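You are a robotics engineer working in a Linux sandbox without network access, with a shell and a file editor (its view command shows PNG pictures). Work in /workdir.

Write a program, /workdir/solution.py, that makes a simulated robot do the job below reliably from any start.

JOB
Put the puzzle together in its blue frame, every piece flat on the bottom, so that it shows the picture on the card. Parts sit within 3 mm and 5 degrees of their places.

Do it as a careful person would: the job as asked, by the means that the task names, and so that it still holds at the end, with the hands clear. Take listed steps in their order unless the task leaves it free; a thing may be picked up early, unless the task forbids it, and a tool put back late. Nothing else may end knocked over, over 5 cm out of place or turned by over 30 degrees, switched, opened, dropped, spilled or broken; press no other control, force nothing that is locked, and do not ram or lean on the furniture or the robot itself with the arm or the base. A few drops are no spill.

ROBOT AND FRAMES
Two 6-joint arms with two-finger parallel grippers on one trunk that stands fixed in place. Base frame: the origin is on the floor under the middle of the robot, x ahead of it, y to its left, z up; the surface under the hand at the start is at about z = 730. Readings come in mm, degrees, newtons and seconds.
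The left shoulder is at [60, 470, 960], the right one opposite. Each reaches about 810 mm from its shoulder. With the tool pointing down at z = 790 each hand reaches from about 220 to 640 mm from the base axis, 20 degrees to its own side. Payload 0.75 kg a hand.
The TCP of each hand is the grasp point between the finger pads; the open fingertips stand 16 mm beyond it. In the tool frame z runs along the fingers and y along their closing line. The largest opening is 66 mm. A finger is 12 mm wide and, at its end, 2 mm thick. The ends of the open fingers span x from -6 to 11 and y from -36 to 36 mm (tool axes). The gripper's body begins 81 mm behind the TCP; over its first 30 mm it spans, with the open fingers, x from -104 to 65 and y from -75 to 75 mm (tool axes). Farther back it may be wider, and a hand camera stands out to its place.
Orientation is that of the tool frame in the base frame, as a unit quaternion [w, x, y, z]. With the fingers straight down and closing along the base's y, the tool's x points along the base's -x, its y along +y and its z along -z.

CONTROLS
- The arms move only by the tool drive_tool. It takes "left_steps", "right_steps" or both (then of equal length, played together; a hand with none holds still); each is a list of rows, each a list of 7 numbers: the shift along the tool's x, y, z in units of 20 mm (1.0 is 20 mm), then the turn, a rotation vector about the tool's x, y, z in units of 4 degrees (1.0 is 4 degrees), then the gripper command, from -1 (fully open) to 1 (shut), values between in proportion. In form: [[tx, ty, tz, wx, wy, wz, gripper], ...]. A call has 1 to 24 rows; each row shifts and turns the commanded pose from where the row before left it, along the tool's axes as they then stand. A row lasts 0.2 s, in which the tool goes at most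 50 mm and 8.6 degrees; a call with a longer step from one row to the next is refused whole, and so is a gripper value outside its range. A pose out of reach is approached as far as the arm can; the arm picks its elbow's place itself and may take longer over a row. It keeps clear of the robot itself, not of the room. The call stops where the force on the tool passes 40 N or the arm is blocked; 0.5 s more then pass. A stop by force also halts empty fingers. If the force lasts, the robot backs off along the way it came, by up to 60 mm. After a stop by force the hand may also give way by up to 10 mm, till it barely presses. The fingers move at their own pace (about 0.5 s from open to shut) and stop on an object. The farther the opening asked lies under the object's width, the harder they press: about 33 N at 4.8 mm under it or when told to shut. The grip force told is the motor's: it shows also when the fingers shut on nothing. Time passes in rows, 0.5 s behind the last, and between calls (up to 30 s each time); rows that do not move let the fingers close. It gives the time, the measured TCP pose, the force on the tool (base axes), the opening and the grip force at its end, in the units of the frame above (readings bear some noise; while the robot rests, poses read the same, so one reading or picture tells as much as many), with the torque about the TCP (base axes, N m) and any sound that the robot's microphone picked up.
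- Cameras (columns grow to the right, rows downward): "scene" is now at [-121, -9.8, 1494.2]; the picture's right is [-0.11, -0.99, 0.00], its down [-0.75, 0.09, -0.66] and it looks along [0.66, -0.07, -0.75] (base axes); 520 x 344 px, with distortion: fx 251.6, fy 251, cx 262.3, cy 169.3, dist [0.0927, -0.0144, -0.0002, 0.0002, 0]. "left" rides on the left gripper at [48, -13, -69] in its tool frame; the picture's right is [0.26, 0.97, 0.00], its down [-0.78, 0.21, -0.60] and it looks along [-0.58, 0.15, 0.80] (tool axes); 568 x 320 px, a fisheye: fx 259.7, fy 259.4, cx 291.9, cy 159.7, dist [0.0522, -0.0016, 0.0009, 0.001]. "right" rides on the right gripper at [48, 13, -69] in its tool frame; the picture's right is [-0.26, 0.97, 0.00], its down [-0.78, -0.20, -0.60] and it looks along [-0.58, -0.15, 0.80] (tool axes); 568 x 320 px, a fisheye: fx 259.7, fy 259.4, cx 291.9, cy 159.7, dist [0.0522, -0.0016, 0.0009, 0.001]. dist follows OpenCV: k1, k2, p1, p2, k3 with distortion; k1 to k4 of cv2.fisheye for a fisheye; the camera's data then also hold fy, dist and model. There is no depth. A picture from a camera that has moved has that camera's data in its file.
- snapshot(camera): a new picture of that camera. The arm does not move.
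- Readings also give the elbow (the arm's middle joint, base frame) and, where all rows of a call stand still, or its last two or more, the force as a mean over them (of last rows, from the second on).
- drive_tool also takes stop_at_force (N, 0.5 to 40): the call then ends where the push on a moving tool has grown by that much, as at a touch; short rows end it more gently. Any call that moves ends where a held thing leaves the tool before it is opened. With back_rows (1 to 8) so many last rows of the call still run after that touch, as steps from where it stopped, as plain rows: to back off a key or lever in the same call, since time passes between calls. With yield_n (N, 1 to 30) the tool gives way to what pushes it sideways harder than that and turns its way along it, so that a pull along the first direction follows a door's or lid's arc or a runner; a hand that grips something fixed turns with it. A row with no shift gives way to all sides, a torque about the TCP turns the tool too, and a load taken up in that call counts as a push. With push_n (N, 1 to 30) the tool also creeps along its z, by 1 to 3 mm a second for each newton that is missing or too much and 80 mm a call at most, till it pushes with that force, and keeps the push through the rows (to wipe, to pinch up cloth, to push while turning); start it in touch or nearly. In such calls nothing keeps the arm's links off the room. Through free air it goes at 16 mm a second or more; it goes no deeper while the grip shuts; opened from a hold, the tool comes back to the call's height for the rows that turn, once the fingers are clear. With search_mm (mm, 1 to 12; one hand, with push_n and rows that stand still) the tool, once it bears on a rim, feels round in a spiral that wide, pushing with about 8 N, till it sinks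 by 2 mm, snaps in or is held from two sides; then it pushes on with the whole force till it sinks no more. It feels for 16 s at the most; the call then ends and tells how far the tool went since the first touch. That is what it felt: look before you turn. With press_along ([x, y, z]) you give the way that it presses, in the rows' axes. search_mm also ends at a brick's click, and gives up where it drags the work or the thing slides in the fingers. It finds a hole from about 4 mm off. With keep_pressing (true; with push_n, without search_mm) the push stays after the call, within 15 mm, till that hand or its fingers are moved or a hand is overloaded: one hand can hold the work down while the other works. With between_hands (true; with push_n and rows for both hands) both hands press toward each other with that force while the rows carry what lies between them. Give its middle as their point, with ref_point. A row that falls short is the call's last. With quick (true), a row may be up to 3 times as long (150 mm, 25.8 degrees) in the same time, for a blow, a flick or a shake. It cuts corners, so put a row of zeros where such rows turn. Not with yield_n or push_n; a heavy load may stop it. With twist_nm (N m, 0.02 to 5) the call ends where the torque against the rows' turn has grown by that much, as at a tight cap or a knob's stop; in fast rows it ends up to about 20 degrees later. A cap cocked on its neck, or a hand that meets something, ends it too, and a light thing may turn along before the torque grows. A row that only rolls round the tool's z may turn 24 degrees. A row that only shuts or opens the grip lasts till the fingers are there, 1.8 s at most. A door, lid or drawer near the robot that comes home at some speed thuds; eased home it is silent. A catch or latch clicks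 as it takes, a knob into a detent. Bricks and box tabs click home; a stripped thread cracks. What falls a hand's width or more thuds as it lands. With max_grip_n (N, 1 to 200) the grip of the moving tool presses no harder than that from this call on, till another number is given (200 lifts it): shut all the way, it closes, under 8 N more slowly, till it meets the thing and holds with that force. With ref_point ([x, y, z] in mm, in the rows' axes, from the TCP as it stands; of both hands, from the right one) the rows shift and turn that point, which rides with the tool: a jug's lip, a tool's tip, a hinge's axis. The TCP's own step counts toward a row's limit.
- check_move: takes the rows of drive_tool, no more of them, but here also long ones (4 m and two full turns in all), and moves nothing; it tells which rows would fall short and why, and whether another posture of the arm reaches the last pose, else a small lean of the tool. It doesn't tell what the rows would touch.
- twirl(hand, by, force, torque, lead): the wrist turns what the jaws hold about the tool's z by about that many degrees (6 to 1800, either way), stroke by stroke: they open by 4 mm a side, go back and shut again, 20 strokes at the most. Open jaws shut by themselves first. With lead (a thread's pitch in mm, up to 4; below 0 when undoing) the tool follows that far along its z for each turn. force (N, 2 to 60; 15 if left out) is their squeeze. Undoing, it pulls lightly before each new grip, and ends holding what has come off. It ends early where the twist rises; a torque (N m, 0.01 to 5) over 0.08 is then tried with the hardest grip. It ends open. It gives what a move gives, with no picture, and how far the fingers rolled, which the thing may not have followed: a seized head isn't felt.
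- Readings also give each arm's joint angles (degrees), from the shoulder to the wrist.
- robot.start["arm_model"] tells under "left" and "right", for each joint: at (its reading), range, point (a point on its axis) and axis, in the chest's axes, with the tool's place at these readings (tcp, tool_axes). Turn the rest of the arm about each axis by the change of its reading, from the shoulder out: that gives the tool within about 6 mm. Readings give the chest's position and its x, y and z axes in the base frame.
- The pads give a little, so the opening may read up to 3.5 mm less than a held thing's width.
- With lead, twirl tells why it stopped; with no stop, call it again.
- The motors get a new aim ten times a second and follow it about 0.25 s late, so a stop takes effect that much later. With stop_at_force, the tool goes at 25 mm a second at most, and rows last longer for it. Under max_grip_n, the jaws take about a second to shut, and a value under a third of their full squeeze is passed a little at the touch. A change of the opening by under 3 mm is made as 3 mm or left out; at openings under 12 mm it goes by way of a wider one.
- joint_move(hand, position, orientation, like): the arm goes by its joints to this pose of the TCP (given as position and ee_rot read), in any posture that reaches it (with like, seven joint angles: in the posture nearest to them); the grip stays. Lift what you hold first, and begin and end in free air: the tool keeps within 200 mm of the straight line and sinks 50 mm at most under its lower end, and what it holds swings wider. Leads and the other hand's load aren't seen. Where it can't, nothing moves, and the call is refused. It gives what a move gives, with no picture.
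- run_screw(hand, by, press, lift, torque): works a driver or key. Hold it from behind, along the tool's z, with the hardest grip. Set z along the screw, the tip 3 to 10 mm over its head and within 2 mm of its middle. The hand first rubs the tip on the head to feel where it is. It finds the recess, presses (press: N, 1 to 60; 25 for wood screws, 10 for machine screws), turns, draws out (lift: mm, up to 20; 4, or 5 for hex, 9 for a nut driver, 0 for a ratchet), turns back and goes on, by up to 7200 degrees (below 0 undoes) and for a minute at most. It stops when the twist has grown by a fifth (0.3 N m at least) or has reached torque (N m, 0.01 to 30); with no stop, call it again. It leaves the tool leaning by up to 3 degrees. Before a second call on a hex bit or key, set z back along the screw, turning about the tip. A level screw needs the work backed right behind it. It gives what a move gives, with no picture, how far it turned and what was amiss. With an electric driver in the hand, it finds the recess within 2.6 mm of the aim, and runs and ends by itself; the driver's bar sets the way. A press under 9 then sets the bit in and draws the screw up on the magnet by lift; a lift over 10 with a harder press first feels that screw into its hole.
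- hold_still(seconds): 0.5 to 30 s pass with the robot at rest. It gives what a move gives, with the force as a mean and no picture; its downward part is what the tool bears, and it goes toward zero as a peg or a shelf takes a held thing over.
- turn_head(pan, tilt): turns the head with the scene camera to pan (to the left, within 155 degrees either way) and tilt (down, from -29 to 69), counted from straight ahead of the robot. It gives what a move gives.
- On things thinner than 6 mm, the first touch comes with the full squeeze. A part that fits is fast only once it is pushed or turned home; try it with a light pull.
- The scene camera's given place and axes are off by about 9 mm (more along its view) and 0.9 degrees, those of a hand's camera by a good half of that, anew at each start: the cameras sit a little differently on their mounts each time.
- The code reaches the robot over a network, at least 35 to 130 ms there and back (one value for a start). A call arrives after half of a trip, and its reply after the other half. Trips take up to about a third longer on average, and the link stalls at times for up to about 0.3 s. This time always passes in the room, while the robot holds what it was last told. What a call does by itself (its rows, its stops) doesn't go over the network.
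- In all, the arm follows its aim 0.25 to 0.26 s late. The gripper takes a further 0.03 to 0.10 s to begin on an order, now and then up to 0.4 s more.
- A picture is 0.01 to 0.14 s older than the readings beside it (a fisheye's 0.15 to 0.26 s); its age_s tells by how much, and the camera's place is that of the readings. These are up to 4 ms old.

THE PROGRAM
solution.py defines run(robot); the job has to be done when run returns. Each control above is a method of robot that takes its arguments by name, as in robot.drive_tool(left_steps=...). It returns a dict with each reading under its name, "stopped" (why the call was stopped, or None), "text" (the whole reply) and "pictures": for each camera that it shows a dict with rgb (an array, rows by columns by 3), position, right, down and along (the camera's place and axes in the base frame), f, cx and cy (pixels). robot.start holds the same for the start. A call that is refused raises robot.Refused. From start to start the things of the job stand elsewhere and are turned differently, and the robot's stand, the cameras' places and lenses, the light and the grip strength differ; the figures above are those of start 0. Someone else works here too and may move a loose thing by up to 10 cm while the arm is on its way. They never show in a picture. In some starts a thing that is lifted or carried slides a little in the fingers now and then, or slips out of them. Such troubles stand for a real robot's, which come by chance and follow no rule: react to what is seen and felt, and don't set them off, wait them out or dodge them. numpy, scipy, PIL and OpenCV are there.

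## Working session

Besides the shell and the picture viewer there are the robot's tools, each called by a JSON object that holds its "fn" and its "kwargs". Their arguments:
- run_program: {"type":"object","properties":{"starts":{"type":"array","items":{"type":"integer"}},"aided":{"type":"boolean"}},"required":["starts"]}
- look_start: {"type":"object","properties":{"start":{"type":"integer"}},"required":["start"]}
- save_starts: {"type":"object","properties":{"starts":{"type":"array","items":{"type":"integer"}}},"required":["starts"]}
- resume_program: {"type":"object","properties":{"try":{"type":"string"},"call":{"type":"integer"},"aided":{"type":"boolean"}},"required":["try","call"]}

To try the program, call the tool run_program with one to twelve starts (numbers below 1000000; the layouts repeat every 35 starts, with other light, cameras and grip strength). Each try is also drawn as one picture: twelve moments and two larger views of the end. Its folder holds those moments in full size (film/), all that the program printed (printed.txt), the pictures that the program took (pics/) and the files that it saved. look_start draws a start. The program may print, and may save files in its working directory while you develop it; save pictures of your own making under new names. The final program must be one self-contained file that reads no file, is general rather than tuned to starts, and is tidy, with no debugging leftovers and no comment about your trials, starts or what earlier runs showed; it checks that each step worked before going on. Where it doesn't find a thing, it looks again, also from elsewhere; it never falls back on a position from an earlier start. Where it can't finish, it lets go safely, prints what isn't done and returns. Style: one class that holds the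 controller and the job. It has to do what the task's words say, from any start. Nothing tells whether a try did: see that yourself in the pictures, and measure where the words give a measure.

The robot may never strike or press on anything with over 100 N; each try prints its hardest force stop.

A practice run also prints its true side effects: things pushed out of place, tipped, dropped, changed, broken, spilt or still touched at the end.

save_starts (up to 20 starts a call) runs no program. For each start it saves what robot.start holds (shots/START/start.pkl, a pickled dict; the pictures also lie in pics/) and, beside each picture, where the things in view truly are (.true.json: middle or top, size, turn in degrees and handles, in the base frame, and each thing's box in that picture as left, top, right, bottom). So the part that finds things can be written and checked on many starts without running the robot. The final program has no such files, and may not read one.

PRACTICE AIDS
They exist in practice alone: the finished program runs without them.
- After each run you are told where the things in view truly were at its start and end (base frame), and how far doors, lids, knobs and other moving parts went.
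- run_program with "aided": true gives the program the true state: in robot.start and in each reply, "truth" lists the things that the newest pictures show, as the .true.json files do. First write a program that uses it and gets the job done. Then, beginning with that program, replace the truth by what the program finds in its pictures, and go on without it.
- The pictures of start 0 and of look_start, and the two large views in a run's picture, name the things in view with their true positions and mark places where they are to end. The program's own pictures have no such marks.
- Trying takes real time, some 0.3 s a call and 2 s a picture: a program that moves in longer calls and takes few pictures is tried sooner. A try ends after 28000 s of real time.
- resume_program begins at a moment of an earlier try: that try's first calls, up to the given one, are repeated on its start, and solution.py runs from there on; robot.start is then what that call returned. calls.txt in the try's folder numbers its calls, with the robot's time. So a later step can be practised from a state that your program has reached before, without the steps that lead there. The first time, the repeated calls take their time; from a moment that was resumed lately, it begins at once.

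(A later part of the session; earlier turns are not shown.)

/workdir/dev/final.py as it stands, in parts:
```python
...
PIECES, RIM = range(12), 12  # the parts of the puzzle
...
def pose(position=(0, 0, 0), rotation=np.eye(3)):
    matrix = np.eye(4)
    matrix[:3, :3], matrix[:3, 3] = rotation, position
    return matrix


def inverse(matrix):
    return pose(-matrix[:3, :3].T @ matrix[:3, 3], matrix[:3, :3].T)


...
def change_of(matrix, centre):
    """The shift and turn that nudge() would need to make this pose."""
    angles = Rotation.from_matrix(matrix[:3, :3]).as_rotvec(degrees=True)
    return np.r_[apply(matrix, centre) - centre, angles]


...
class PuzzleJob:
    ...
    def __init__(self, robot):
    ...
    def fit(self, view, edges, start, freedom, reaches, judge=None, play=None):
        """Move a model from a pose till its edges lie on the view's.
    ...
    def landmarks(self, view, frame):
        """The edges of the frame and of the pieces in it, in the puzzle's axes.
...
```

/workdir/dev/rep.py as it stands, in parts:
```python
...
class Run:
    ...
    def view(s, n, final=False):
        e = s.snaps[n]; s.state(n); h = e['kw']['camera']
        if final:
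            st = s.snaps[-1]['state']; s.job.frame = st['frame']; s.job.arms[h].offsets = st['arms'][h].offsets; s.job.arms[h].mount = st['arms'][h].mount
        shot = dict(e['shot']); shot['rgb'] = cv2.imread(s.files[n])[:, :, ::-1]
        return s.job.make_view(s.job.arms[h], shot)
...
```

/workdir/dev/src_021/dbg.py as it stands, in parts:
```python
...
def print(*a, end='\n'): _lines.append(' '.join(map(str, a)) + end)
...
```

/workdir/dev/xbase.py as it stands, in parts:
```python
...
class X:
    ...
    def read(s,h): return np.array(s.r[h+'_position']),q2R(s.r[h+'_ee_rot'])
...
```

View /workdir/dev/out/m.png

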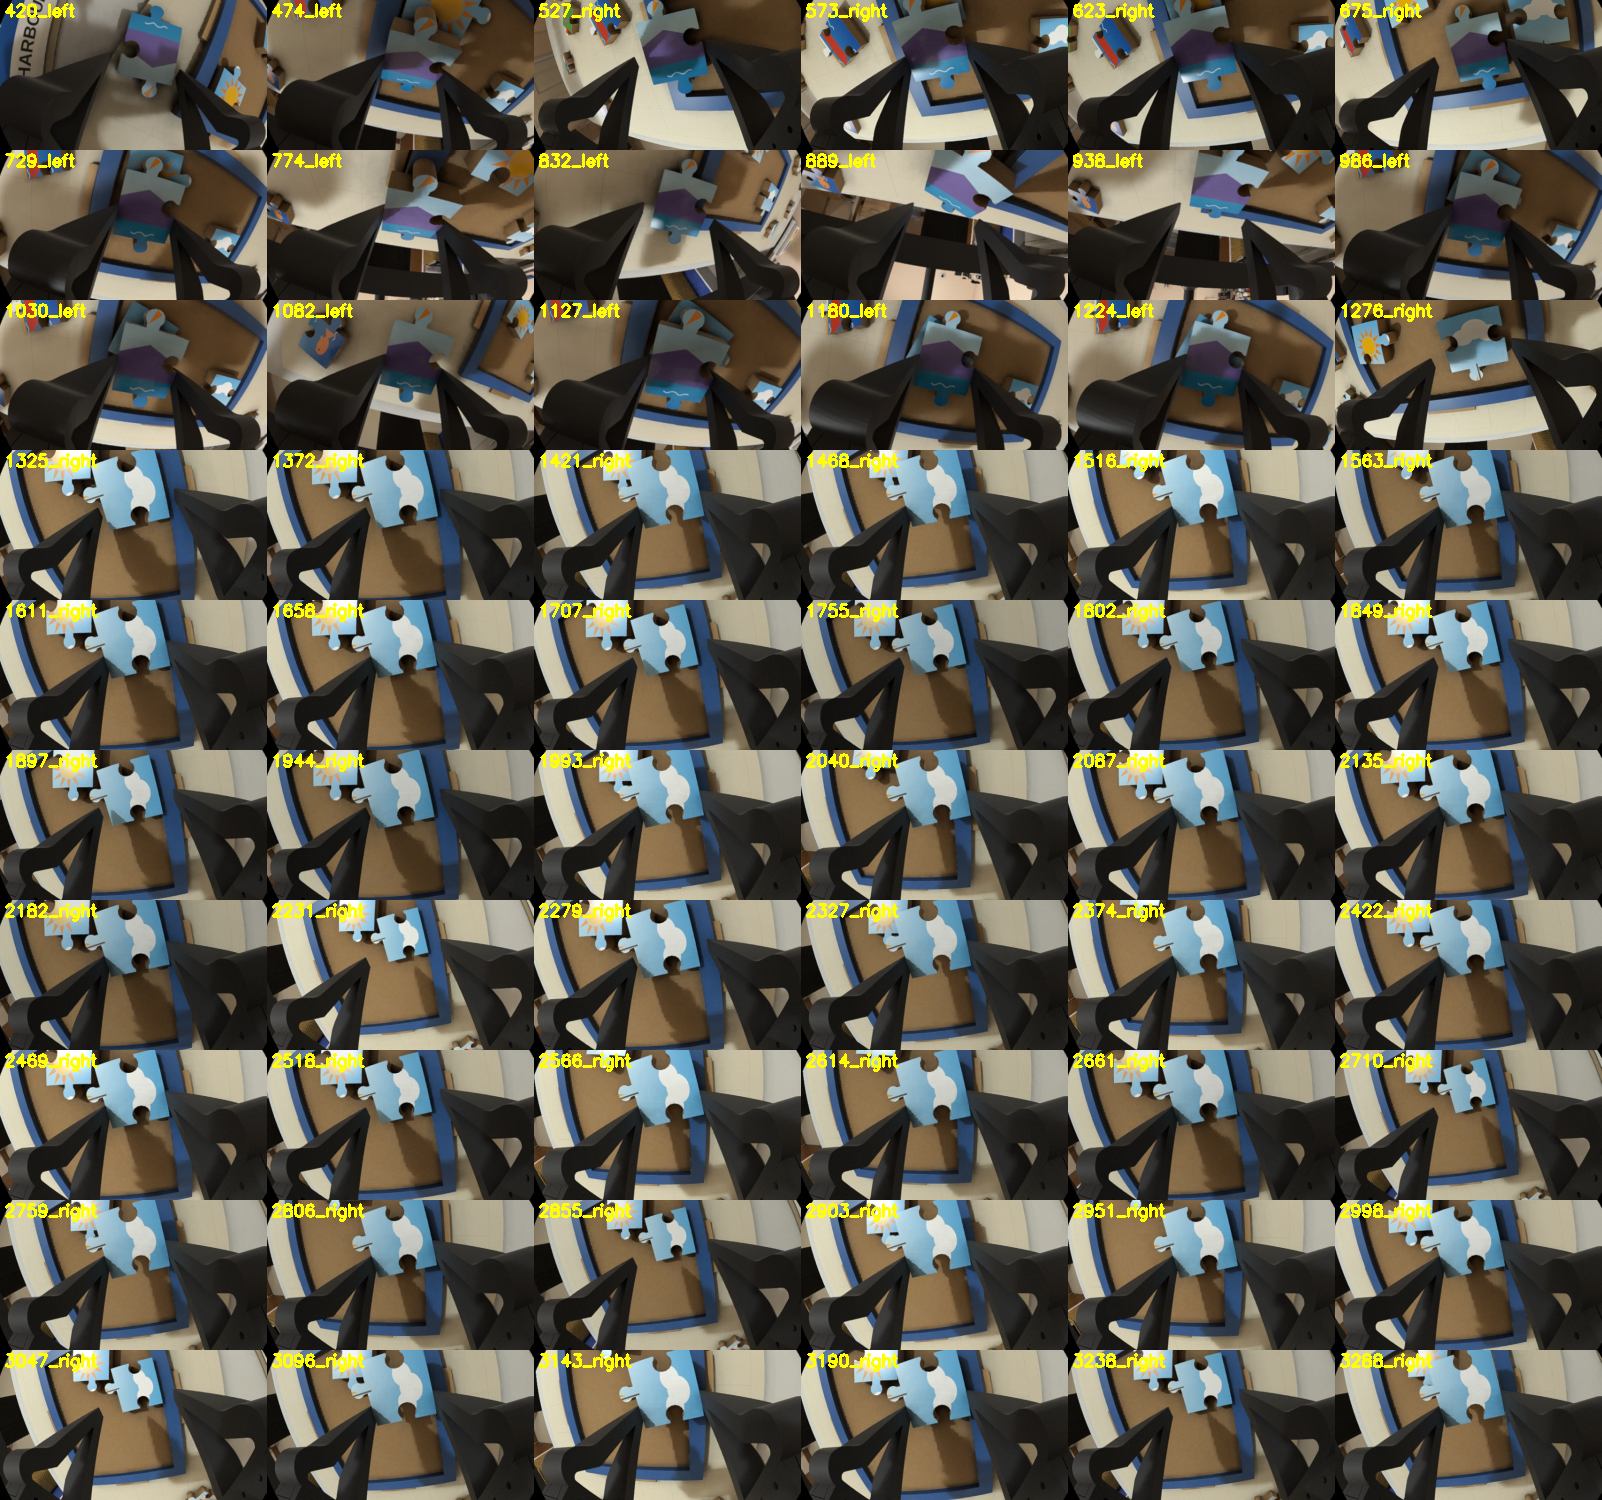

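```bash
cd /workdir/dev; cat > st2.py <<'EOF'
import glob,re,numpy as np
rows=[]
for d in sorted(glob.glob('/workdir/runs/0[12]*')):
    if int(d.split('/')[-1][:3])<17: continue
    try: L=open(d+'/notes.txt').read().split('\n')
    except: continue
    cur=None
    for l in L:
        w=l.split()
        if len(w)<2: continue
        if w[1]=='==': cur=dict(d=d.split('/')[-1],t=w[0],p=w[3],low=[],seat=None,x=[]); rows.append(cur)
        elif cur is None: continue
        elif w[1]=='RIM': cur['low'].append(tuple(map(float,w[2:5])))
        elif w[1]=='LOWER': cur['low'].append(tuple(map(float,w[3:6])))
        elif w[1]=='SEAT' and cur['seat'] is None: cur['seat']=re.sub(' +',' ',l)
        elif w[1] in('PRESS','RECOVER'): cur['x'].append(w[1])
rows=[r for r in rows if r['low']]
print(len(rows))
v=np.array([[min(a-c for a,b,c in r['low']),min((a+b)/2-c for a,b,c in r['low']),r['low'][-1][2]] for r in rows])
print(np.percentile(v,[0,1,5,25,50,75,95,100],axis=0).round(1))
for i in np.argsort(v[:,1])[:25]: print(rows[i]['d'],rows[i]['t'],rows[i]['p'],rows[i]['low'][-3:],rows[i]['seat'],rows[i]['x'])
print('---- with press/recover')
for r in rows:
    if r['x']: print(r['d'],r['t'],r['p'],r['low'][-2:],r['seat'],r['x'][:4])
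EOF
python st2.py; grep -n "HALF_GAP\|RIM_Z\|^TIP\|THICKNESS =" src/00_head.py | head -20; sed -n '/^def piece_grips/,/^def /p' src/00_head.py
```

```text
509
[[-4.1 -4.   0. ]
 [-1.8 -0.8  0. ]
 [-0.8 -0.6  0. ]
 [-0.5 -0.4  0. ]
 [-0.3 -0.1  5.6]
 [ 0.   0.2  6.1]
 [ 0.5  0.7  7.1]
 [ 2.6  8.1  9. ]]
018_start0 413.4 5 [(4.17, 4.38, 8.31), (5.45, 6.17, 8.31), (5.44, 5.88, 8.31)] 488.5 SEAT 5 [ 0.36 -0.79 0.07 0. 0.05 0.29] 0.88 0.1 []
022_start10 396.6 1 [(3.34, 5.44, 5.46), (4.8, 5.1, 5.33)] 429.2 SEAT 1 [ 0.47 0.81 -0.05 0.51 0.03 0.15] 0.85 0.28 []
021_start34 380.9 0 [(5.57, 5.7, 6.56), (5.5, 5.66, 6.58)] 420.6 SEAT 0 [-0.65 1.02 -0.27 0.1 0.57 0.03] 0.98 -0.0 []
018_start2 575.7 11 [(6.59, 6.76, 5.99), (5.66, 5.8, 5.99), (5.84, 6.23, 5.99)] 609.6 SEAT 11 [-0.83 -0.72 -0.32 0.5 -0.25 -0.18] 0.82 -0.01 []
022_start56 81.1 9 [(4.7, 4.83, 5.62), (4.77, 5.04, 5.53)] 117.1 SEAT 9 [-0.54 0.19 0.13 0.03 -0.29 0.36] 0.95 0.28 []
022_start56 430.4 0 [(4.16, 4.28, 5.01), (4.38, 4.84, 4.99), (4.48, 4.95, 5.04)] 473.8 SEAT 0 [ 0.79 0.05 0.16 0.7 -0.27 0.61] 0.99 0.56 []
023_start31 184.2 11 [(5.14, 5.38, 6.09), (5.55, 5.83, 6.06)] 213.2 SEAT 11 [-0.53 -0.78 -0.24 0.3 -0.17 0.51] 0.99 -0.04 []
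022_start65 467.1 1 [(4.4, 4.81, 5.43), (4.73, 5.12, 5.2), (4.48, 4.74, 5.12)] 504.8 SEAT 1 [ 0.07 -0.04 -0.01 0.58 -0.07 -0.2 ] 0.84 0.37 []
022_start15 639.3 2 [(5.56, 6.1, 6.61), (6.04, 6.19, 6.45)] 676.6 SEAT 2 [-0.58 0.52 0.07 -0.24 0.08 0.04] 0.98 0.2 []
023_start26 474.4 0 [(6.85, 7.74, 8.07), (7.01, 7.39, 7.39)] 511.3 SEAT 0 [ 1.27 0.18 -0.36 0.37 -0.34 0.15] 0.97 -0.07 []
021_start34 81.7 9 [(4.36, 4.59, 5.21), (4.48, 4.71, 5.35)] 116.5 SEAT 9 [-0.86 0.08 -0. 0.01 -0.26 0.05] 0.99 0.12 []
022_start15 389.0 7 [(4.73, 4.91, 5.35), (4.48, 4.68, 5.33), (4.65, 4.74, 5.29)] 442.6 SEAT 7 [-0.31 0.25 -0.2 0.18 -0.29 0.01] 0.99 0.01 []
022_start6 486.4 1 [(5.27, 5.92, 6.32), (5.24, 5.4, 5.73)] 527.0 SEAT 1 [-0.52 0.68 -0.51 0.44 -0.15 0.12] 0.83 -0.21 []
025_start4212 402.9 7 [(4.92, 5.18, 5.77), (4.95, 5.22, 5.68)] 444.6 SEAT 7 [-0.55 -0.19 -0.44 -0.22 -0.51 0.22] 0.98 -0.12 []
021_start34 483.1 1 [(6.28, 6.4, 6.76), (6.32, 6.52, 6.82), (4.23, 8.28, 6.96)] 513.5 SEAT 1 [-0.64 0.64 -0.1 0.64 -0.27 0.11] 0.85 0.34 []
022_start8 514.5 1 [(5.03, 5.27, 5.84), (4.84, 5.08, 5.27)] 556.7 SEAT 1 [-0.54 0.63 -0.08 1.24 -0.66 -0.66] 0.77 0.8 []
021_start30 975.9 3 [(7.11, 7.25, 7.57), (7.12, 7.2, 7.85)] 1027.1 SEAT 3 [-0.13 -0.31 2.68 2.66 1.24 -0.44] 0.66 4.48 ['PRESS']
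021_start21 83.2 9 [(5.25, 5.87, 6.25), (5.53, 5.82, 6.28)] 124.8 SEAT 9 [-0.06 0.84 -0.4 0.42 -0.04 0.01] 0.98 -0.2 []
023_start20 699.0 3 [(6.61, 7.12, 7.55), (6.64, 6.82, 7.18)] 743.3 SEAT 3 [-0.61 0.78 0.18 0.9 0.41 -0.16] 0.95 0.79 []
023_start31 387.5 7 [(4.79, 4.86, 5.4), (4.73, 4.91, 5.43), (4.81, 4.93, 5.43)] 423.9 SEAT 7 [-1.08 0.28 -0.19 0.03 -0.2 -0.07] 0.99 -0.09 []
021_start34 177.6 11 [(5.96, 6.21, 6.7), (6.28, 6.39, 6.82), (6.48, 6.57, 6.68)] 210.5 SEAT 11 [-0.97 -0.71 0.28 -0.21 0.16 0.56] 0.96 0.44 []
023_start20 485.1 0 [(4.68, 4.9, 5.47), (4.66, 4.89, 5.43), (4.75, 4.93, 5.41)] 519.2 SEAT 0 [ 1.43 1.01 -0.64 0.47 -0.96 -0.18] 0.99 -0.06 []
021_start5 525.5 0 [(4.48, 4.7, 5.27), (4.74, 5.12, 5.22)] 566.4 SEAT 0 [ 1.12 0.16 -0.55 0.17 -0.68 -0.04] 0.94 -0.13 []
021_start34 339.2 7 [(5.88, 5.98, 6.6), (7.19, 7.34, 6.58), (5.95, 6.32, 6.59)] 380.9 SEAT 7 [-0.6 0.76 -0.24 0.06 -0.41 0.43] 0.99 -0.04 []
021_start21 1393.5 2 [(4.25, 4.64, 4.89), (4.49, 4.68, 4.95), (4.33, 4.73, 4.87)] 1430.2 SEAT 2 [-0.27 0.94 -0.3 -0.23 -0.28 0.1 ] 0.96 -0.09 []
---- with press/recover
018_start0 922.0 3 [(5.05, 5.85, 4.68), (5.71, 5.86, 4.68)] 956.1 SEAT 3 [-0.84 1.07 1.89 -0.05 -0.68 -0.32] 0.81 2.21 ['PRESS']
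018_start2 649.3 5 [(7.12, 7.35, 6.06), (5.9, 6.35, 6.06)] 678.3 SEAT 5 [0.99 0.08 3.48 2.62 1.89 1.14] 0.8 5.54 ['PRESS']
018_start2 695.2 6 [(5.8, 6.36, 5.63)] 727.6 SEAT 6 [-0.23 -1.04 2.82 2.65 1.83 -0.07] 0.72 4.78 ['PRESS']
019_start0 585.1 3 [(8.0, 8.47, 6.96), (8.2, 8.35, 6.92)] 634.8 SEAT 3 [-2.21 1.96 3.19 1.67 -0.63 -0.15] 0.66 4.26 ['PRESS', 'PRESS', 'PRESS']
019_start14 699.0 3 [(6.24, 6.58, 5.95), (6.0, 6.23, 6.03)] 737.0 SEAT 3 [-1. 1.82 2.81 2.53 -0.12 -0.75] 0.67 4.44 ['PRESS', 'PRESS', 'PRESS']
019_start2 474.4 0 [(5.06, 5.61, 5.3), (6.21, 6.27, 5.5)] 516.2 SEAT 0 [-0.13 -0.84 2.46 5.88 0.43 1.43] 0.94 5.02 ['PRESS']
019_start2 699.6 3 [(5.5, 5.63, 6.17), (5.75, 6.17, 6.23)] 745.1 SEAT 3 [-0.52 0.52 1.76 3.07 -0.12 0.24] 0.71 3.73 ['PRESS', 'PRESS', 'PRESS']
019_start3 255.4 5 [(8.18, 8.39, 6.59), (7.52, 7.69, 6.66)] 298.3 SEAT 5 [-0.1 0.29 3.56 2.76 2.33 0.74] 0.78 5.89 ['PRESS']
019_start3 661.4 3 [(3.3, 3.59, 3.2), (3.19, 3.28, 2.95)] 703.7 SEAT 3 [-0.43 1.58 2.34 3.8 -0.12 0.42] 0.59 4.79 ['PRESS', 'RECOVER', 'RECOVER', 'RECOVER']
019_start7 847.0 3 [(5.86, 5.9, 5.6), (5.36, 5.77, 5.62)] 888.5 SEAT 3 [-0.53 0.61 1.74 2.81 0.29 -0.22] 0.68 3.58 ['PRESS', 'PRESS', 'RECOVER', 'RECOVER']
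019_start9 162.2 5 [(6.56, 6.98, 5.26), (5.33, 5.58, 5.28)] 201.1 SEAT 5 [ 0.31 -0.26 1.73 1.51 1.48 -0.13] 0.65 3.1 ['PRESS']
019_start9 663.1 3 [(6.34, 6.59, 6.77), (6.34, 6.51, 6.79)] 715.4 SEAT 3 [-0.58 -0.12 0.3 0.64 0.24 -0.27] 0.75 0.73 ['RECOVER', 'RECOVER', 'RECOVER']
021_start12 751.2 6 [(6.42, 6.77, 5.54), (5.29, 5.9, 5.61)] 789.1 SEAT 6 [ 1.6 0.1 3.78 -1.2 7.26 0.25] 0.96 7.3 ['PRESS', 'PRESS', 'PRESS', 'PRESS']
021_start30 975.9 3 [(7.11, 7.25, 7.57), (7.12, 7.2, 7.85)] 1027.1 SEAT 3 [-0.13 -0.31 2.68 2.66 1.24 -0.44] 0.66 4.48 ['PRESS']
021_start4 416.3 0 [(5.79, 6.29, 6.28), (6.13, 6.53, 6.34)] 450.8 SEAT 0 [-0.21 0.17 3.27 4.08 1.79 0.79] 0.79 5.66 ['PRESS']
022_start15 216.2 11 [(5.22, 5.68, 5.74), (6.12, 6.36, 5.8)] 250.8 SEAT 11 [ 0.54 0.39 2.72 -0.27 5.93 -0.01] 0.91 5.42 ['PRESS']
022_start18 397.4 0 [(4.96, 5.41, 5.8), (6.74, 6.86, 5.83)] 431.3 SEAT 0 [ 1.03 -0.53 2.13 3.91 0.19 -0.03] 0.92 3.81 ['PRESS']
022_start19 565.4 3 [(7.52, 7.84, 7.44), (7.62, 7.69, 7.45)] 605.5 SEAT 3 [ 0.14 -0.5 3.69 2.84 2.25 -0.75] 0.78 5.85 ['PRESS']
022_start64 527.3 2 [(8.43, 8.9, 6.74), (7.71, 7.8, 6.72)] 568.7 SEAT 2 [ 0.83 0.45 3.45 -0.37 1.87 0.29] 0.87 4.63 ['PRESS']
023_start40 103.7 9 [(6.31, 6.71, 6.13), (6.15, 6.18, 6.04)] 139.4 SEAT 9 [ 0.55 0.47 2.54 -0.62 4.07 0.16] 0.86 4.68 ['PRESS']
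023_start62 438.2 0 [(5.74, 5.9, 5.1), (5.86, 6.14, 5.21)] 472.5 SEAT 0 [ 0.92 0.42 1.62 2.55 1.05 -0.2 ] 0.89 3.1 ['PRESS']
21:TIP = np.array([3.0, 0.0, 16.0])  # midway between the fingers' ends, in the tool's axes
32:KNOB_RADIUS, KNOB_REACH, KNOB_NECK, HALF_GAP = 6.6, 6.92, 4.85, 0.4
33:THICKNESS = 16.0
37:RIM_OUTER, RIM_WIDTH, RIM_Z = np.array([118, 93]), 17.5, -8.7
226:            radius, neck = KNOB_RADIUS - kind * HALF_GAP, KNOB_NECK - kind * HALF_GAP
228:            foot = point - HALF_GAP * normal
232:        corners.append((distance - HALF_GAP) * normal + (end - HALF_GAP) * ahead)
410:                                             width=far + near - 2 * HALF_GAP, cost=cost,
def piece_grips(piece, depth, leans, skews=((0, 0),)):
    """Ways to pinch a piece by the top of two flat sides, beside its knobs and sockets.

    A skew is a sideways tilt and a turn of the hand; the piece swings into line as the fingers shut.
    A grip's slack is how much higher the fingers may stay if something is in their way.
    """
    sides, grips = piece_sides(piece), []
    for first in (0, 1):
        (across, far, joint), (_, near, other) = sides[first], sides[first + 2]
        along, end, start = sides[first + 1][0], sides[first + 1][1], -sides[first - 1][1]
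        joints = [each for each in (joint, other) if each]
        knobs = any(kind > 0 for _, kind, _ in joints)
        offsets = np.arange(0, (end - start) / 2 - 5, 0.5)
        for direction in (1, -1):
            clear = [offset for offset in offsets * direction
                     if all(abs((start + end) / 2 + offset - along @ point) >= (17.5 if knobs else 11)
                            for point, _, _ in joints)]
            if not clear:
                continue
            spot = across * (far - near) / 2 + along * ((start + end) / 2 + clear[0])
            for facing, lean, (tilt, yaw) in itertools.product((along, -along), leans, skews):
                rotation = upright(np.degrees(np.arctan2(facing[1], facing[0])), lean)
                tip = np.r_[spot, 5 * abs(np.sin(np.radians(lean))) - depth]
                square = pose(tip - rotation @ TIP, rotation)
                tool = nudge((0, 0, 0, *(tilt * facing), yaw), tip) @ square
                cost = (abs(clear[0]) / 10 + 2 * knobs + (clear[0] * facing @ along < 0) * 0.3
                        + (abs(lean - 7) / 18) ** 2 + 2 * (lean < 0) + abs(tilt) / 2 + abs(yaw) / 4)
                grips.append(SimpleNamespace(tool=tool, swing=inverse(square) @ tool, facing=facing,
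                                             width=far + near - 2 * HALF_GAP, cost=cost,
                                             slack=1.0 if tilt else depth - 4.5))
    return grips
```

```bash
cd /workdir/dev; sed -n 1,75p src/00_head.py; sed -n '/^def piece_sides/,$p' src/00_head.py
```

```text
"""Assemble the harbour jigsaw in its blue frame, with two arms and their hand cameras.

Lengths are in mm and angles in degrees; a pose is a 4 x 4 matrix. The puzzle's axes start in the
middle of the finished picture's face: x to its right, y to its top, z up. Every piece is modelled
in these axes, so a piece is in its place when its pose equals the frame's.
"""
import itertools
import re
from types import SimpleNamespace

import cv2
import numpy as np
from scipy.ndimage import gaussian_filter1d
from scipy.optimize import least_squares
from scipy.spatial.transform import Rotation

# The arms.
SHOULDERS = {"left": np.array([60.0, 470.0, 960.0]), "right": np.array([60.0, -470.0, 960.0])}
UPPER_ARM, FOREARM, WRIST_TO_TCP, ELBOW_KINK = 305.9, 300.0, 199.7, 11.3
JOINT_RANGES = np.array([(-120, -50, 14, -115, 9, -171), (120, 70, 160, 115, 118, 171)])
TIP = np.array([3.0, 0.0, 16.0])  # midway between the fingers' ends, in the tool's axes
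FULL_OPENING = 66.0
PLATFORM_FRONT, PLATFORM_TOP = 160.0, 845.0  # the deck that carries the arms
HAND_BODY = np.array([(x, y, z) for xs, half, zs in (((-5, 11), 36, (16,)), ((40, 75), 35, (-55, -100)),
                                                    ((-104, 65), 75, (-81, -130)), ((-50, 50), 50, (-200,)))
                      for x in xs for y in (-half, half) for z in zs], float)

# The cut. Pieces are numbered from the bottom left, row by row.
CUTS_X, CUTS_Y = (-100, -53, 1, 49, 100), (-75, -27, 26, 75)
KNOBS_Y = ((-56, -46, -51), (4.5, 4.5, -3), (53, 53, 55.5))  # per row, on the upright cuts
KNOBS_X = ((-74, -21, 30, 72), (-81.5, -31, 30, 69.5))  # per column, on the level cuts
KNOB_RADIUS, KNOB_REACH, KNOB_NECK, HALF_GAP = 6.6, 6.92, 4.85, 0.4
THICKNESS = 16.0
PIECES, RIM = range(12), 12  # the parts of the puzzle

# The frame, the board under it and the card.
RIM_OUTER, RIM_WIDTH, RIM_Z = np.array([118, 93]), 17.5, -8.7
FRAME_BLUE = (60, 100, 170)
BOARD_OUTER, BOARD_Z, TABLE_Z = np.array([370, 170]), -21.7, -30.5
FACE_HEIGHT = 760.5  # of the finished puzzle over the floor, roughly
CARD_SCALE, CARD_LEAN, CARD_HEIGHT, CARD_TOP = 1.38, 29.0, 850.0, 955.0
CARRY_HEIGHT = 800.0
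LEANS = (-15, 0, 10, 18, 25, 31, 36)  # of the hand in a grip; the farther it has to reach, the more
SKEWS = ((0, 12), (0, -12), (8, 0), (-8, 0), (8, 12), (-8, -12))  # for the very edge of its reach
DETOUR_COST = 2.5  # of putting a piece down to grip it anew, in the planner's measure
MOST_MOVES = 70
ORDER = (8, 9, 10, 11, 4, 5, 6, 7, 0, 1, 2, 3)


def turn(axis, angle):
    """Rotation matrix about the axis "x", "y" or "z"."""
    c, s = np.cos(np.radians(angle)), np.sin(np.radians(angle))
    if axis == "x":
        return np.array([[1, 0, 0], [0, c, -s], [0, s, c]])
    if axis == "y":
        return np.array([[c, 0, s], [0, 1, 0], [-s, 0, c]])
    return np.array([[c, -s, 0], [s, c, 0], [0, 0, 1]])


def pose(position=(0, 0, 0), rotation=np.eye(3)):
    matrix = np.eye(4)
    matrix[:3, :3], matrix[:3, 3] = rotation, position
    return matrix


def inverse(matrix):
    return pose(-matrix[:3, :3].T @ matrix[:3, 3], matrix[:3, :3].T)


def apply(matrix, points):
    return np.asarray(points, float) @ matrix[:3, :3].T + matrix[:3, 3]


def raised(matrix, height):
    return pose((0, 0, height)) @ matrix
def piece_sides(piece):
    """The bottom, right, top and left side of a piece.

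    Each is (outward normal, distance of the cut along it, joint). The joint is None on the border,
    else (its point on the cut, 1 for a knob or -1 for a socket, the neighbouring piece).
    """
    row, column = divmod(piece, 4)
    (left, right), (bottom, top) = CUTS_X[column:column + 2], CUTS_Y[row:row + 2]
    sideways = -1 if (row + column) % 2 else 1
    joints = (((KNOBS_X[row - 1][column], bottom), -sideways, piece - 4) if row > 0 else None,
              ((right, KNOBS_Y[row][column]), sideways, piece + 1) if column < 3 else None,
              ((KNOBS_X[row][column], top), -sideways, piece + 4) if row < 2 else None,
              ((left, KNOBS_Y[row][column - 1]), sideways, piece - 1) if column > 0 else None)
    normals = np.array([(0.0, -1.0), (1.0, 0.0), (0.0, 1.0), (-1.0, 0.0)])
    return list(zip(normals, (-bottom, right, top, -left), joints))


def piece_outline(piece):
    """The piece's outline as an anticlockwise polygon."""
    sides, corners = piece_sides(piece), []
    for (normal, distance, joint), (ahead, end, _) in zip(sides, sides[1:] + sides[:1]):
        if joint:
            point, kind, _ = joint
            radius, neck = KNOB_RADIUS - kind * HALF_GAP, KNOB_NECK - kind * HALF_GAP
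            arc = np.linspace(-1, 1, 41)[:, None] * (np.pi - np.arcsin(neck / radius))
            foot = point - HALF_GAP * normal
            head = (point + radius * np.sin(arc) * ahead
                    + kind * (KNOB_REACH + radius * np.cos(arc)) * normal)
            corners += [foot - neck * ahead, *head, foot + neck * ahead]
        corners.append((distance - HALF_GAP) * normal + (end - HALF_GAP) * ahead)
    return np.array(corners)


def along_polygon(corners, spacing):
    """Evenly spaced points on an anticlockwise polygon, and the outward normals there."""
    closed = np.r_[corners, corners[:1]]
    lengths = np.r_[0, np.cumsum(np.linalg.norm(np.diff(closed, axis=0), axis=1))]
    stops = np.arange(spacing / 2, lengths[-1], spacing)
    before, points, after = (np.stack([np.interp(stops + shift, lengths, closed[:, axis])
                                       for axis in (0, 1)], -1) for shift in (-0.8, 0, 0.8))
    smooth = (unit(points - before) * unit(after - points)).sum(1) > 0.95
    return points[smooth], unit(after - before)[smooth, ::-1] * (1, -1)


def make_edges(points, normals, inner, outer=None, z=0.0):
    """Edge samples: place, direction, outward normal and the chroma on either side.

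    The outer chroma is NaN on an outline, where anything may lie beside the edge. A seam is an
    outline next to another piece, which shows as a dark line.
    """
    count = len(points)
    edges = np.zeros(count, [("point", float, 3), ("ahead", float, 3), ("normal", float, 3),
                             ("inner", float, 2), ("outer", float, 2), ("part", int), ("seam", bool)])
    edges["point"], edges["normal"] = np.c_[points, np.full(count, z)], np.c_[normals, np.zeros(count)]
    edges["ahead"] = np.cross((0, 0, 1), edges["normal"])
    edges["inner"], edges["outer"] = chroma(inner), np.nan if outer is None else chroma(outer)
    return edges


def moved(edges, matrix):
    edges = edges.copy()
    edges["point"] = apply(matrix, edges["point"])
    for field in ("ahead", "normal"):
        edges[field] = edges[field] @ matrix[:3, :3].T
    return edges


def even_colour(picture, points, normals):
    """The colour just beside edge points, and whether it stays the same a little further on."""
    aside = normals[:, ::-1] * (1, -1)
    near = painted(picture, points + 0.3 * normals)
    others = [painted(picture, points + out * normals + side * aside)
              for out, side in ((0.9, 0), (1.5, 0), (0.7, 0.9), (0.7, -0.9))]
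    return near, np.abs(others - near).max((0, 2)) < 12


def picture_edges(picture):
    """The clean colour edges inside the picture."""
    edges = []
    for _, corners in harbour_shapes():
        points, normals = along_polygon(corners, 1.5)
        inner, even_inside = even_colour(picture, points, -normals)
        outer, even_outside = even_colour(picture, points, normals)
        keep = even_inside & even_outside & (np.abs(inner - outer).max(1) > 45)
        edges.append(make_edges(points[keep], normals[keep], inner[keep], outer[keep]))
    return np.concatenate(edges)


def piece_model(piece, picture, inside_edges):
    outline = piece_outline(piece)
    mask = paint(np.zeros(picture.shape[:2], np.uint8), outline, 1)
    points, normals = along_polygon(outline, 1.5)
    colour, even = even_colour(picture, points, -normals)
    own = painted(cv2.erode(mask, np.ones((25, 25)), borderValue=0), inside_edges["point"]) > 0
    edges = np.r_[make_edges(points[even], normals[even], colour[even]), inside_edges[own]]
    edges["part"] = piece
    row, column = divmod(piece, 4)
    return SimpleNamespace(
        outline=np.c_[outline, np.zeros(len(outline))], mask=mask, edges=edges,
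        shallow_grips=piece_grips(piece, 5.5, LEANS),
        deep_grips=piece_grips(piece, 9.0, LEANS) + piece_grips(piece, 8.5, LEANS[-2:], SKEWS),
        centre=np.array([np.mean(CUTS_X[column:column + 2]), np.mean(CUTS_Y[row:row + 2]), 0]))


def forward(hand, joints):
    """The tool's pose at these joint angles."""
    waist = turn("z", joints[0])
    forearm = waist @ turn("y", joints[1] + joints[2] - 90)
    tool = forearm @ turn("x", joints[3]) @ turn("y", joints[4]) @ turn("x", joints[5]) @ turn("y", 90)
    upper = waist @ turn("y", joints[1] + ELBOW_KINK)[:, 2]
    return pose(SHOULDERS[hand] + UPPER_ARM * upper + FOREARM * forearm[:, 0]
                + WRIST_TO_TCP * tool[:, 2], tool)


def backward(hand, tool):
    """The joint angles for a pose of the tool; the arm is stretched straight if it is too far."""
    wrist = tool[:3, 3] - WRIST_TO_TCP * tool[:3, 2] - SHOULDERS[hand]
    radius, distance = np.hypot(*wrist[:2]), np.linalg.norm(wrist)
    bend = (UPPER_ARM ** 2 + distance ** 2 - FOREARM ** 2) / (2 * UPPER_ARM * distance)
    upper = np.arctan2(radius, wrist[2]) - np.arccos(min(bend, 1))
    dip = np.degrees(np.arctan2(UPPER_ARM * np.cos(upper) - wrist[2],
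                                radius - UPPER_ARM * np.sin(upper)))
    waist, shoulder = np.degrees(np.arctan2(wrist[1], wrist[0])), np.degrees(upper) - ELBOW_KINK
    rest = (turn("z", waist) @ turn("y", dip)).T @ tool[:3, :3] @ turn("y", -90)
    wrist_joints = np.degrees([np.arctan2(rest[1, 0], -rest[2, 0]),
                               np.arccos(np.clip(rest[0, 0], -1, 1)),
                               np.arctan2(rest[0, 1], rest[0, 2])])
    return np.r_[waist, shoulder, dip + 90 - shoulder, wrist_joints]


def dead_band(joints):
    """How far each joint's aim has to come back before the joint follows it the other way."""
    return np.array([0.28, 1.0 + max(joints[1] - 35, 0) / 28, 0.7, 0.24, 0.4, 0.2])


def project(view, points):
    """The pixels at which a fisheye view shows these points."""
    local = apply(inverse(view.camera), points)
    radius = np.hypot(local[..., 0], local[..., 1]) + 1e-9
    angle = np.arctan2(radius, local[..., 2])
    scale = angle * np.polyval(view.distortion, np.minimum(angle, 1.5) ** 2) / radius
    return view.middle + view.focal * scale[..., None] * local[..., :2]


def finger_line(edge, opening, side, lengths):
    """Points on a finger's edge, in the tool's axes, at these distances from its start."""
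    start, slope = {"end": ((7.8, 0, 16), (-1, 0, 0)),
                    "back": ((-1.9, 0, 16), (-0.355, 0.097, -1)),
                    "front": ((7.8, 2.28, 16), (0.208, 0.417, -1))}[edge]
    return (np.add(start, (0, opening / 2, 0)) + np.outer(lengths, slope)) * (1, side, 1)


def finger_edges(opening):
    """The fingers' silhouette near their ends."""
    parts = []
    for side in (1, -1):
        for edge, lengths, outward in (("end", np.linspace(1.5, 8.2, 10), (0, 0, 1)),
                                       ("back", np.linspace(2, 32, 16), (-1, 0, 0)),
                                       ("front", np.linspace(2, 25, 16), (0.3, side, 0))):
            points = finger_line(edge, opening, side, lengths)
            edges = make_edges(points[:, :2], points[:, :2], (1, 1, 1))
            edges["point"], edges["ahead"], edges["normal"] = points, unit(points[1] - points[0]), outward
            parts.append(edges)
    return np.concatenate(parts)


def colour_features(hue):
    """Blue, warm and green channels that are about zero on the board, the table and bare card."""
    warmth, green = hue[..., 0], hue[..., 1]
    features = np.stack([np.maximum(0.03 - warmth, 0), np.maximum(warmth - 0.27, 0),
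                         green - np.clip(green, -0.04, 0.06)], -1)
    return np.tanh(features * 4).astype(np.float32)


def upright(heading, lean=0.0):
    """The tool pointing down with its camera on the side `heading`; lean tips it that way."""
    return turn("z", heading) @ turn("x", 180) @ turn("y", lean)


def piece_grips(piece, depth, leans, skews=((0, 0),)):
    """Ways to pinch a piece by the top of two flat sides, beside its knobs and sockets.

    A skew is a sideways tilt and a turn of the hand; the piece swings into line as the fingers shut.
    A grip's slack is how much higher the fingers may stay if something is in their way.
    """
    sides, grips = piece_sides(piece), []
    for first in (0, 1):
        (across, far, joint), (_, near, other) = sides[first], sides[first + 2]
        along, end, start = sides[first + 1][0], sides[first + 1][1], -sides[first - 1][1]
        joints = [each for each in (joint, other) if each]
        knobs = any(kind > 0 for _, kind, _ in joints)
        offsets = np.arange(0, (end - start) / 2 - 5, 0.5)
        for direction in (1, -1):
            clear = [offset for offset in offsets * direction
                     if all(abs((start + end) / 2 + offset - along @ point) >= (17.5 if knobs else 11)
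                            for point, _, _ in joints)]
            if not clear:
                continue
            spot = across * (far - near) / 2 + along * ((start + end) / 2 + clear[0])
            for facing, lean, (tilt, yaw) in itertools.product((along, -along), leans, skews):
                rotation = upright(np.degrees(np.arctan2(facing[1], facing[0])), lean)
                tip = np.r_[spot, 5 * abs(np.sin(np.radians(lean))) - depth]
                square = pose(tip - rotation @ TIP, rotation)
                tool = nudge((0, 0, 0, *(tilt * facing), yaw), tip) @ square
                cost = (abs(clear[0]) / 10 + 2 * knobs + (clear[0] * facing @ along < 0) * 0.3
                        + (abs(lean - 7) / 18) ** 2 + 2 * (lean < 0) + abs(tilt) / 2 + abs(yaw) / 4)
                grips.append(SimpleNamespace(tool=tool, swing=inverse(square) @ tool, facing=facing,
                                             width=far + near - 2 * HALF_GAP, cost=cost,
                                             slack=1.0 if tilt else depth - 4.5))
    return grips
```

```bash
cd /workdir/dev; cat rep.py; cat ed.py; cat mkres.py; grep -n -B3 -A3 CHECKED ../runs/025_start4212/notes.txt | head -60
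```

```text
import glob, pickle, time, json, sys
for f in sorted(glob.glob('/workdir/dev/src/[0-8]*.py')): SRC = globals().get('SRC', '') + open(f).read()
exec(SRC)
np.set_printoptions(precision=2, suppress=True, linewidth=200)
SIZES=[(60,47),(53,61),(74,47),(50,61),(46,79),(80,52),(47,79),(64,52),(60,48),(53,62),(74,48),(50,62)]
class Run:
    def __init__(s, name):
        s.dir = glob.glob(f'/workdir/runs/{name}*')[0]; d = pickle.load(open(s.dir + '/log.pkl', 'rb')); s.log = d['log']
        d['start'] = d['start'] if (d['start'].get('pictures') or {}).get('left') else pickle.load(open(glob.glob(f"/workdir/runs/019_start{s.dir.split('start')[-1]}")[0] + '/log.pkl', 'rb'))['start']
        s.job = PuzzleJob(SimpleNamespace(start=d['start'])); s.snaps = [e for e in s.log if e['name'] == 'snapshot']
        s.files = sorted((f for f in glob.glob(s.dir + '/pics/*.png') if not f.split('/')[-1].startswith('000')), key=lambda f: int(f.split('/')[-1].split('_')[0]))
        s.num = int(s.dir.split('start')[-1])
    def state(s, n):
        for k, v in pickle.loads(pickle.dumps(s.snaps[n]['state'])).items(): setattr(s.job, k, v)
    def view(s, n, final=False):
        e = s.snaps[n]; s.state(n); h = e['kw']['camera']
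        if final:
            st = s.snaps[-1]['state']; s.job.frame = st['frame']; s.job.arms[h].offsets = st['arms'][h].offsets; s.job.arms[h].mount = st['arms'][h].mount
        shot = dict(e['shot']); shot['rgb'] = cv2.imread(s.files[n])[:, :, ::-1]
        return s.job.make_view(s.job.arms[h], shot)
    def truth(s):
        out = {}
        for f in glob.glob(f'/workdir/shots/{s.num % 35}/pics/*.true.json'):
            for t in json.load(open(f))['things']:
                if t['name'] == 'puzzle piece': out[SIZES.index(tuple(map(int, t['size'][:2])))] = t
                else: out[t['name']] = t
        return out
def canvas(v, k=1.4, mask=False):
    im = np.clip(v.rgb[:, :, ::-1], 0, 255).astype(np.uint8)
    if mask: im[v.free == 0] = im[v.free == 0] * 0.6 + (0, 0, 80)
    return cv2.resize(im, None, fx=k, fy=k, interpolation=cv2.INTER_CUBIC)
def dots(im, v, P, col=(0, 255, 0), r=0):
    k = im.shape[1] / 568
    for u in project(v, P):
        if np.isfinite(u).all() and abs(u).max() < 2000: cv2.circle(im, tuple(np.round((u + .5) * k - .5).astype(int).tolist()), r, col, -1)
def text(im, t, p=(5, 18), col=(0, 0, 255)): cv2.putText(im, t, tuple(map(int, p)), 0, .55, col, 2)
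def sheet(ims, cols):
    ims = list(ims)
    while len(ims) % cols: ims.append(ims[0] * 0)
    cv2.imwrite('/workdir/dev/out/m.png', np.vstack([np.hstack(ims[i:i + cols]) for i in range(0, len(ims), cols)]))
def yaw_of(T): return np.degrees(np.arctan2(T[1, 0], T[0, 0]))
def bbc(m): return (m.outline.min(0) + m.outline.max(0)) / 2
def sub(p,a,b):
    s=open(p).read(); assert s.count(a)>=1,(p,a); open(p,'w').write(s.replace(a,b))
def between(p,a,b,new):
    s=open(p).read(); i=s.index(a); j=s.index(b,i) if b else len(s); open(p,'w').write(s[:i]+new+s[j:])
H,M,V,S,P,D,J=['/workdir/dev/src/'+f for f in ('00_head.py','10_motion.py','20_vision.py','30_survey.py','40_plan.py','50_hands.py','60_job.py')]
# usage: mkres.py RUN snap driver.py  -> solution.py that restores the job's state at that snapshot
import sys,pickle,base64,glob,subprocess,re
run,n,drv=sys.argv[1],int(sys.argv[2]),sys.argv[3]
d=f'/workdir/runs/{run}'; L=pickle.load(open(d+'/log.pkl','rb')); snaps=[e for e in L['log'] if e['name']=='snapshot']
st=snaps[n]['state']; call=[i for i,e in enumerate(L['log']) if e is snaps[n]][0]
src=''.join(open(f).read() for f in sorted(glob.glob('src/[0-8]*.py')))+open('src/dbg.py').read()
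shots={h:{k:v for k,v in s.items() if k!='rgb'} for h,s in L['start']['pictures'].items()}
src+=f"\nimport base64\nSTATE,SHOTS=pickle.loads(base64.b64decode({base64.b64encode(pickle.dumps((st,shots)))!r}))\n"+open(drv).read()
src+='''
def run(robot):
    if not robot.start.get('pictures') or 'left' not in robot.start['pictures']: robot.start['pictures']=SHOTS
    def go(self):
        for k,v in STATE.items(): setattr(self,k,v)
        self.take_readings(robot.start); experiment(self)
    PuzzleJob.go=go; spied(robot,PuzzleJob,'go')
'''
open('../solution.py','w').write(src); compile(src,'s','exec')
print('call',call,'t',L['log'][call-1]['t']); print(open(d+'/calls.txt').read().split('\n')[call-2:call+2])
707-653.9 SEAT 3 [-0.51  0.86 -0.15  1.21  0.59 -0.32] 1.0 0.67
708-   snap 224 call 535
709-656.2 frame [-1.89 -1.46  0.04 -0.61 -0.5  -0.36] 0.93 1575
710:656.2 CHECKED 8 [ 0.2   0.81 -0.44 -0.03  1.15 -0.06] 0.97 [0.27 0.27 1.22 2.03 1.83 0.44] [ 0.24  0.73 -0.17]
711:656.2 CHECKED 9 [ 0.01  0.74 -0.46  0.32 -0.94 -0.12] 0.78 [0.24 0.28 1.81 2.82 2.36 0.49] [-0.04  0.65 -0.05]
712:656.2 CHECKED 4 [-0.17  0.85 -0.17 -0.23  0.48 -0.56] 1.0 [0.1  0.07 0.38 0.83 1.04 0.18] [-0.16  0.84 -0.59]
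713:656.2 CHECKED 5 [-0.16  0.75 -0.1  -0.06  0.27  0.22] 0.98 [0.08 0.07 0.41 1.14 0.83 0.15] [-0.19  0.74  0.22]
714:656.2 CHECKED 0 [-0.38  0.91  0.13  0.5   0.19 -0.14] 0.67 [0.13 0.24 0.76 1.16 1.54 0.42] [-0.39  0.88 -0.08]
715:656.2 CHECKED 1 [-0.32  0.64 -0.03  0.26 -0.49 -0.32] 0.95 [0.16 0.3  1.15 1.19 1.66 0.47] [-0.32  0.64 -0.44]
716-   snap 225 call 537
717-658.0 frame [-1.83 -0.5  -0.38 -0.53 -0.35 -0.28] 0.91 1999
718:658.0 CHECKED 10 [-0.09  0.64 -0.03 -0.95  0.05 -0.03] 0.96 [0.2  0.19 1.12 1.48 1.4  0.33] [-0.1   0.67 -0.06]
719:658.0 CHECKED 11 [ 0.08  0.37  0.02  0.13 -0.56 -0.65] 0.94 [0.14 0.14 1.13 2.79 1.94 0.39] [-0.01  0.37 -0.36]
720:658.0 CHECKED 6 [-0.51  0.86 -0.18 -0.49 -0.11 -0.37] 0.99 [0.09 0.08 0.41 1.01 1.   0.18] [-0.48  0.85 -0.42]
721:658.0 CHECKED 7 [-0.53  0.61 -0.18  0.09 -1.29 -0.5 ] 0.98 [0.08 0.07 0.39 1.35 1.09 0.17] [-0.51  0.63 -0.53]
722:658.0 CHECKED 2 [-0.69  0.62 -0.3  -0.61  0.12  0.45] 0.81 [0.13 0.26 0.7  0.87 1.07 0.3 ] [-0.66  0.7   0.5 ]
723:658.0 CHECKED 3 [-0.81  0.98  0.14  0.26 -0.39  0.01] 0.99 [0.12 0.31 1.11 1.12 1.28 0.38] [-0.85  0.93 -0.17]
724-658.0 DOUBTED []
725-The puzzle is complete.
```

```bash
cd /workdir/dev; cp final.py ../solution.py; cmp ../solution.py ../runs/024_start4212/solution.py && echo same; cp -r src src_024
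cat > st3.py <<'EOF'
from rep import *
import re
out=[]
for d in sorted(glob.glob('/workdir/runs/02[235]*')):
    name=d.split('/')[-1]
    R=Run(name+'' ) if False else None
    R=Run.__new__(Run)
    try: Run.__init__(R,name)
    except Exception as e: print(name,e); continue
    if R.dir!=d: continue
    L=open(d+'/notes.txt').read().split('\n'); ns=[]
    for i,l in enumerate(L):
        if l.strip().startswith('snap') and i+2<len(L) and 'CHECKED' in L[i+2]: ns.append(int(l.split()[1]))
    j=R.job; j.note=lambda *a:None
    for n in ns:
        v=R.view(n)
        full=j.fit(v,j.landmarks(v,j.frame),j.frame,(4,4,3,.8,.8,1),(14,9,5,3,2),play=(.4,.4,.5))
        E=j.landmarks(v,j.frame); E=E[E['part']==RIM]
        rim=j.fit(v,E,j.frame,(4,4,3,.8,.8,1),(14,9,5,3,2))
        c=change_of(inverse(full.pose@full.slides[RIM])@rim.pose,np.zeros(3)); f=change_of(inverse(j.frame)@full.pose,np.zeros(3))
        out.append([*c,*f,rim.support,rim.count,full.support,len(j.placed)])
out=np.array(out); print(len(out)); print(np.percentile(out,[0,5,50,95,100],axis=0))
EOF
python st3.py
```

```text
same
123
[[ -0.35  -0.26  -0.26  -0.41  -0.27  -0.11  -4.13  -1.55  -1.36  -0.61  -0.68  -0.54   0.84 137.     0.85   2.  ]
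 [ -0.17  -0.17  -0.16  -0.28  -0.12  -0.07  -2.04  -1.23  -1.03  -0.4   -0.43  -0.35   0.95 145.1    0.88   3.  ]
 [  0.09   0.07   0.02  -0.04   0.07  -0.02   0.03   0.18   0.06   0.03   0.09  -0.02   0.99 189.     0.93  11.  ]
 [  0.58   0.48   0.42   0.09   0.41   0.04   2.06   2.05   0.77   0.43   0.4    0.33   1.   237.5    0.97  12.  ]
 [  0.74   0.7    0.53   0.18   0.54   0.09   2.5    2.96   1.3    0.57   0.55   0.45   1.   257.     0.99  12.  ]]
```

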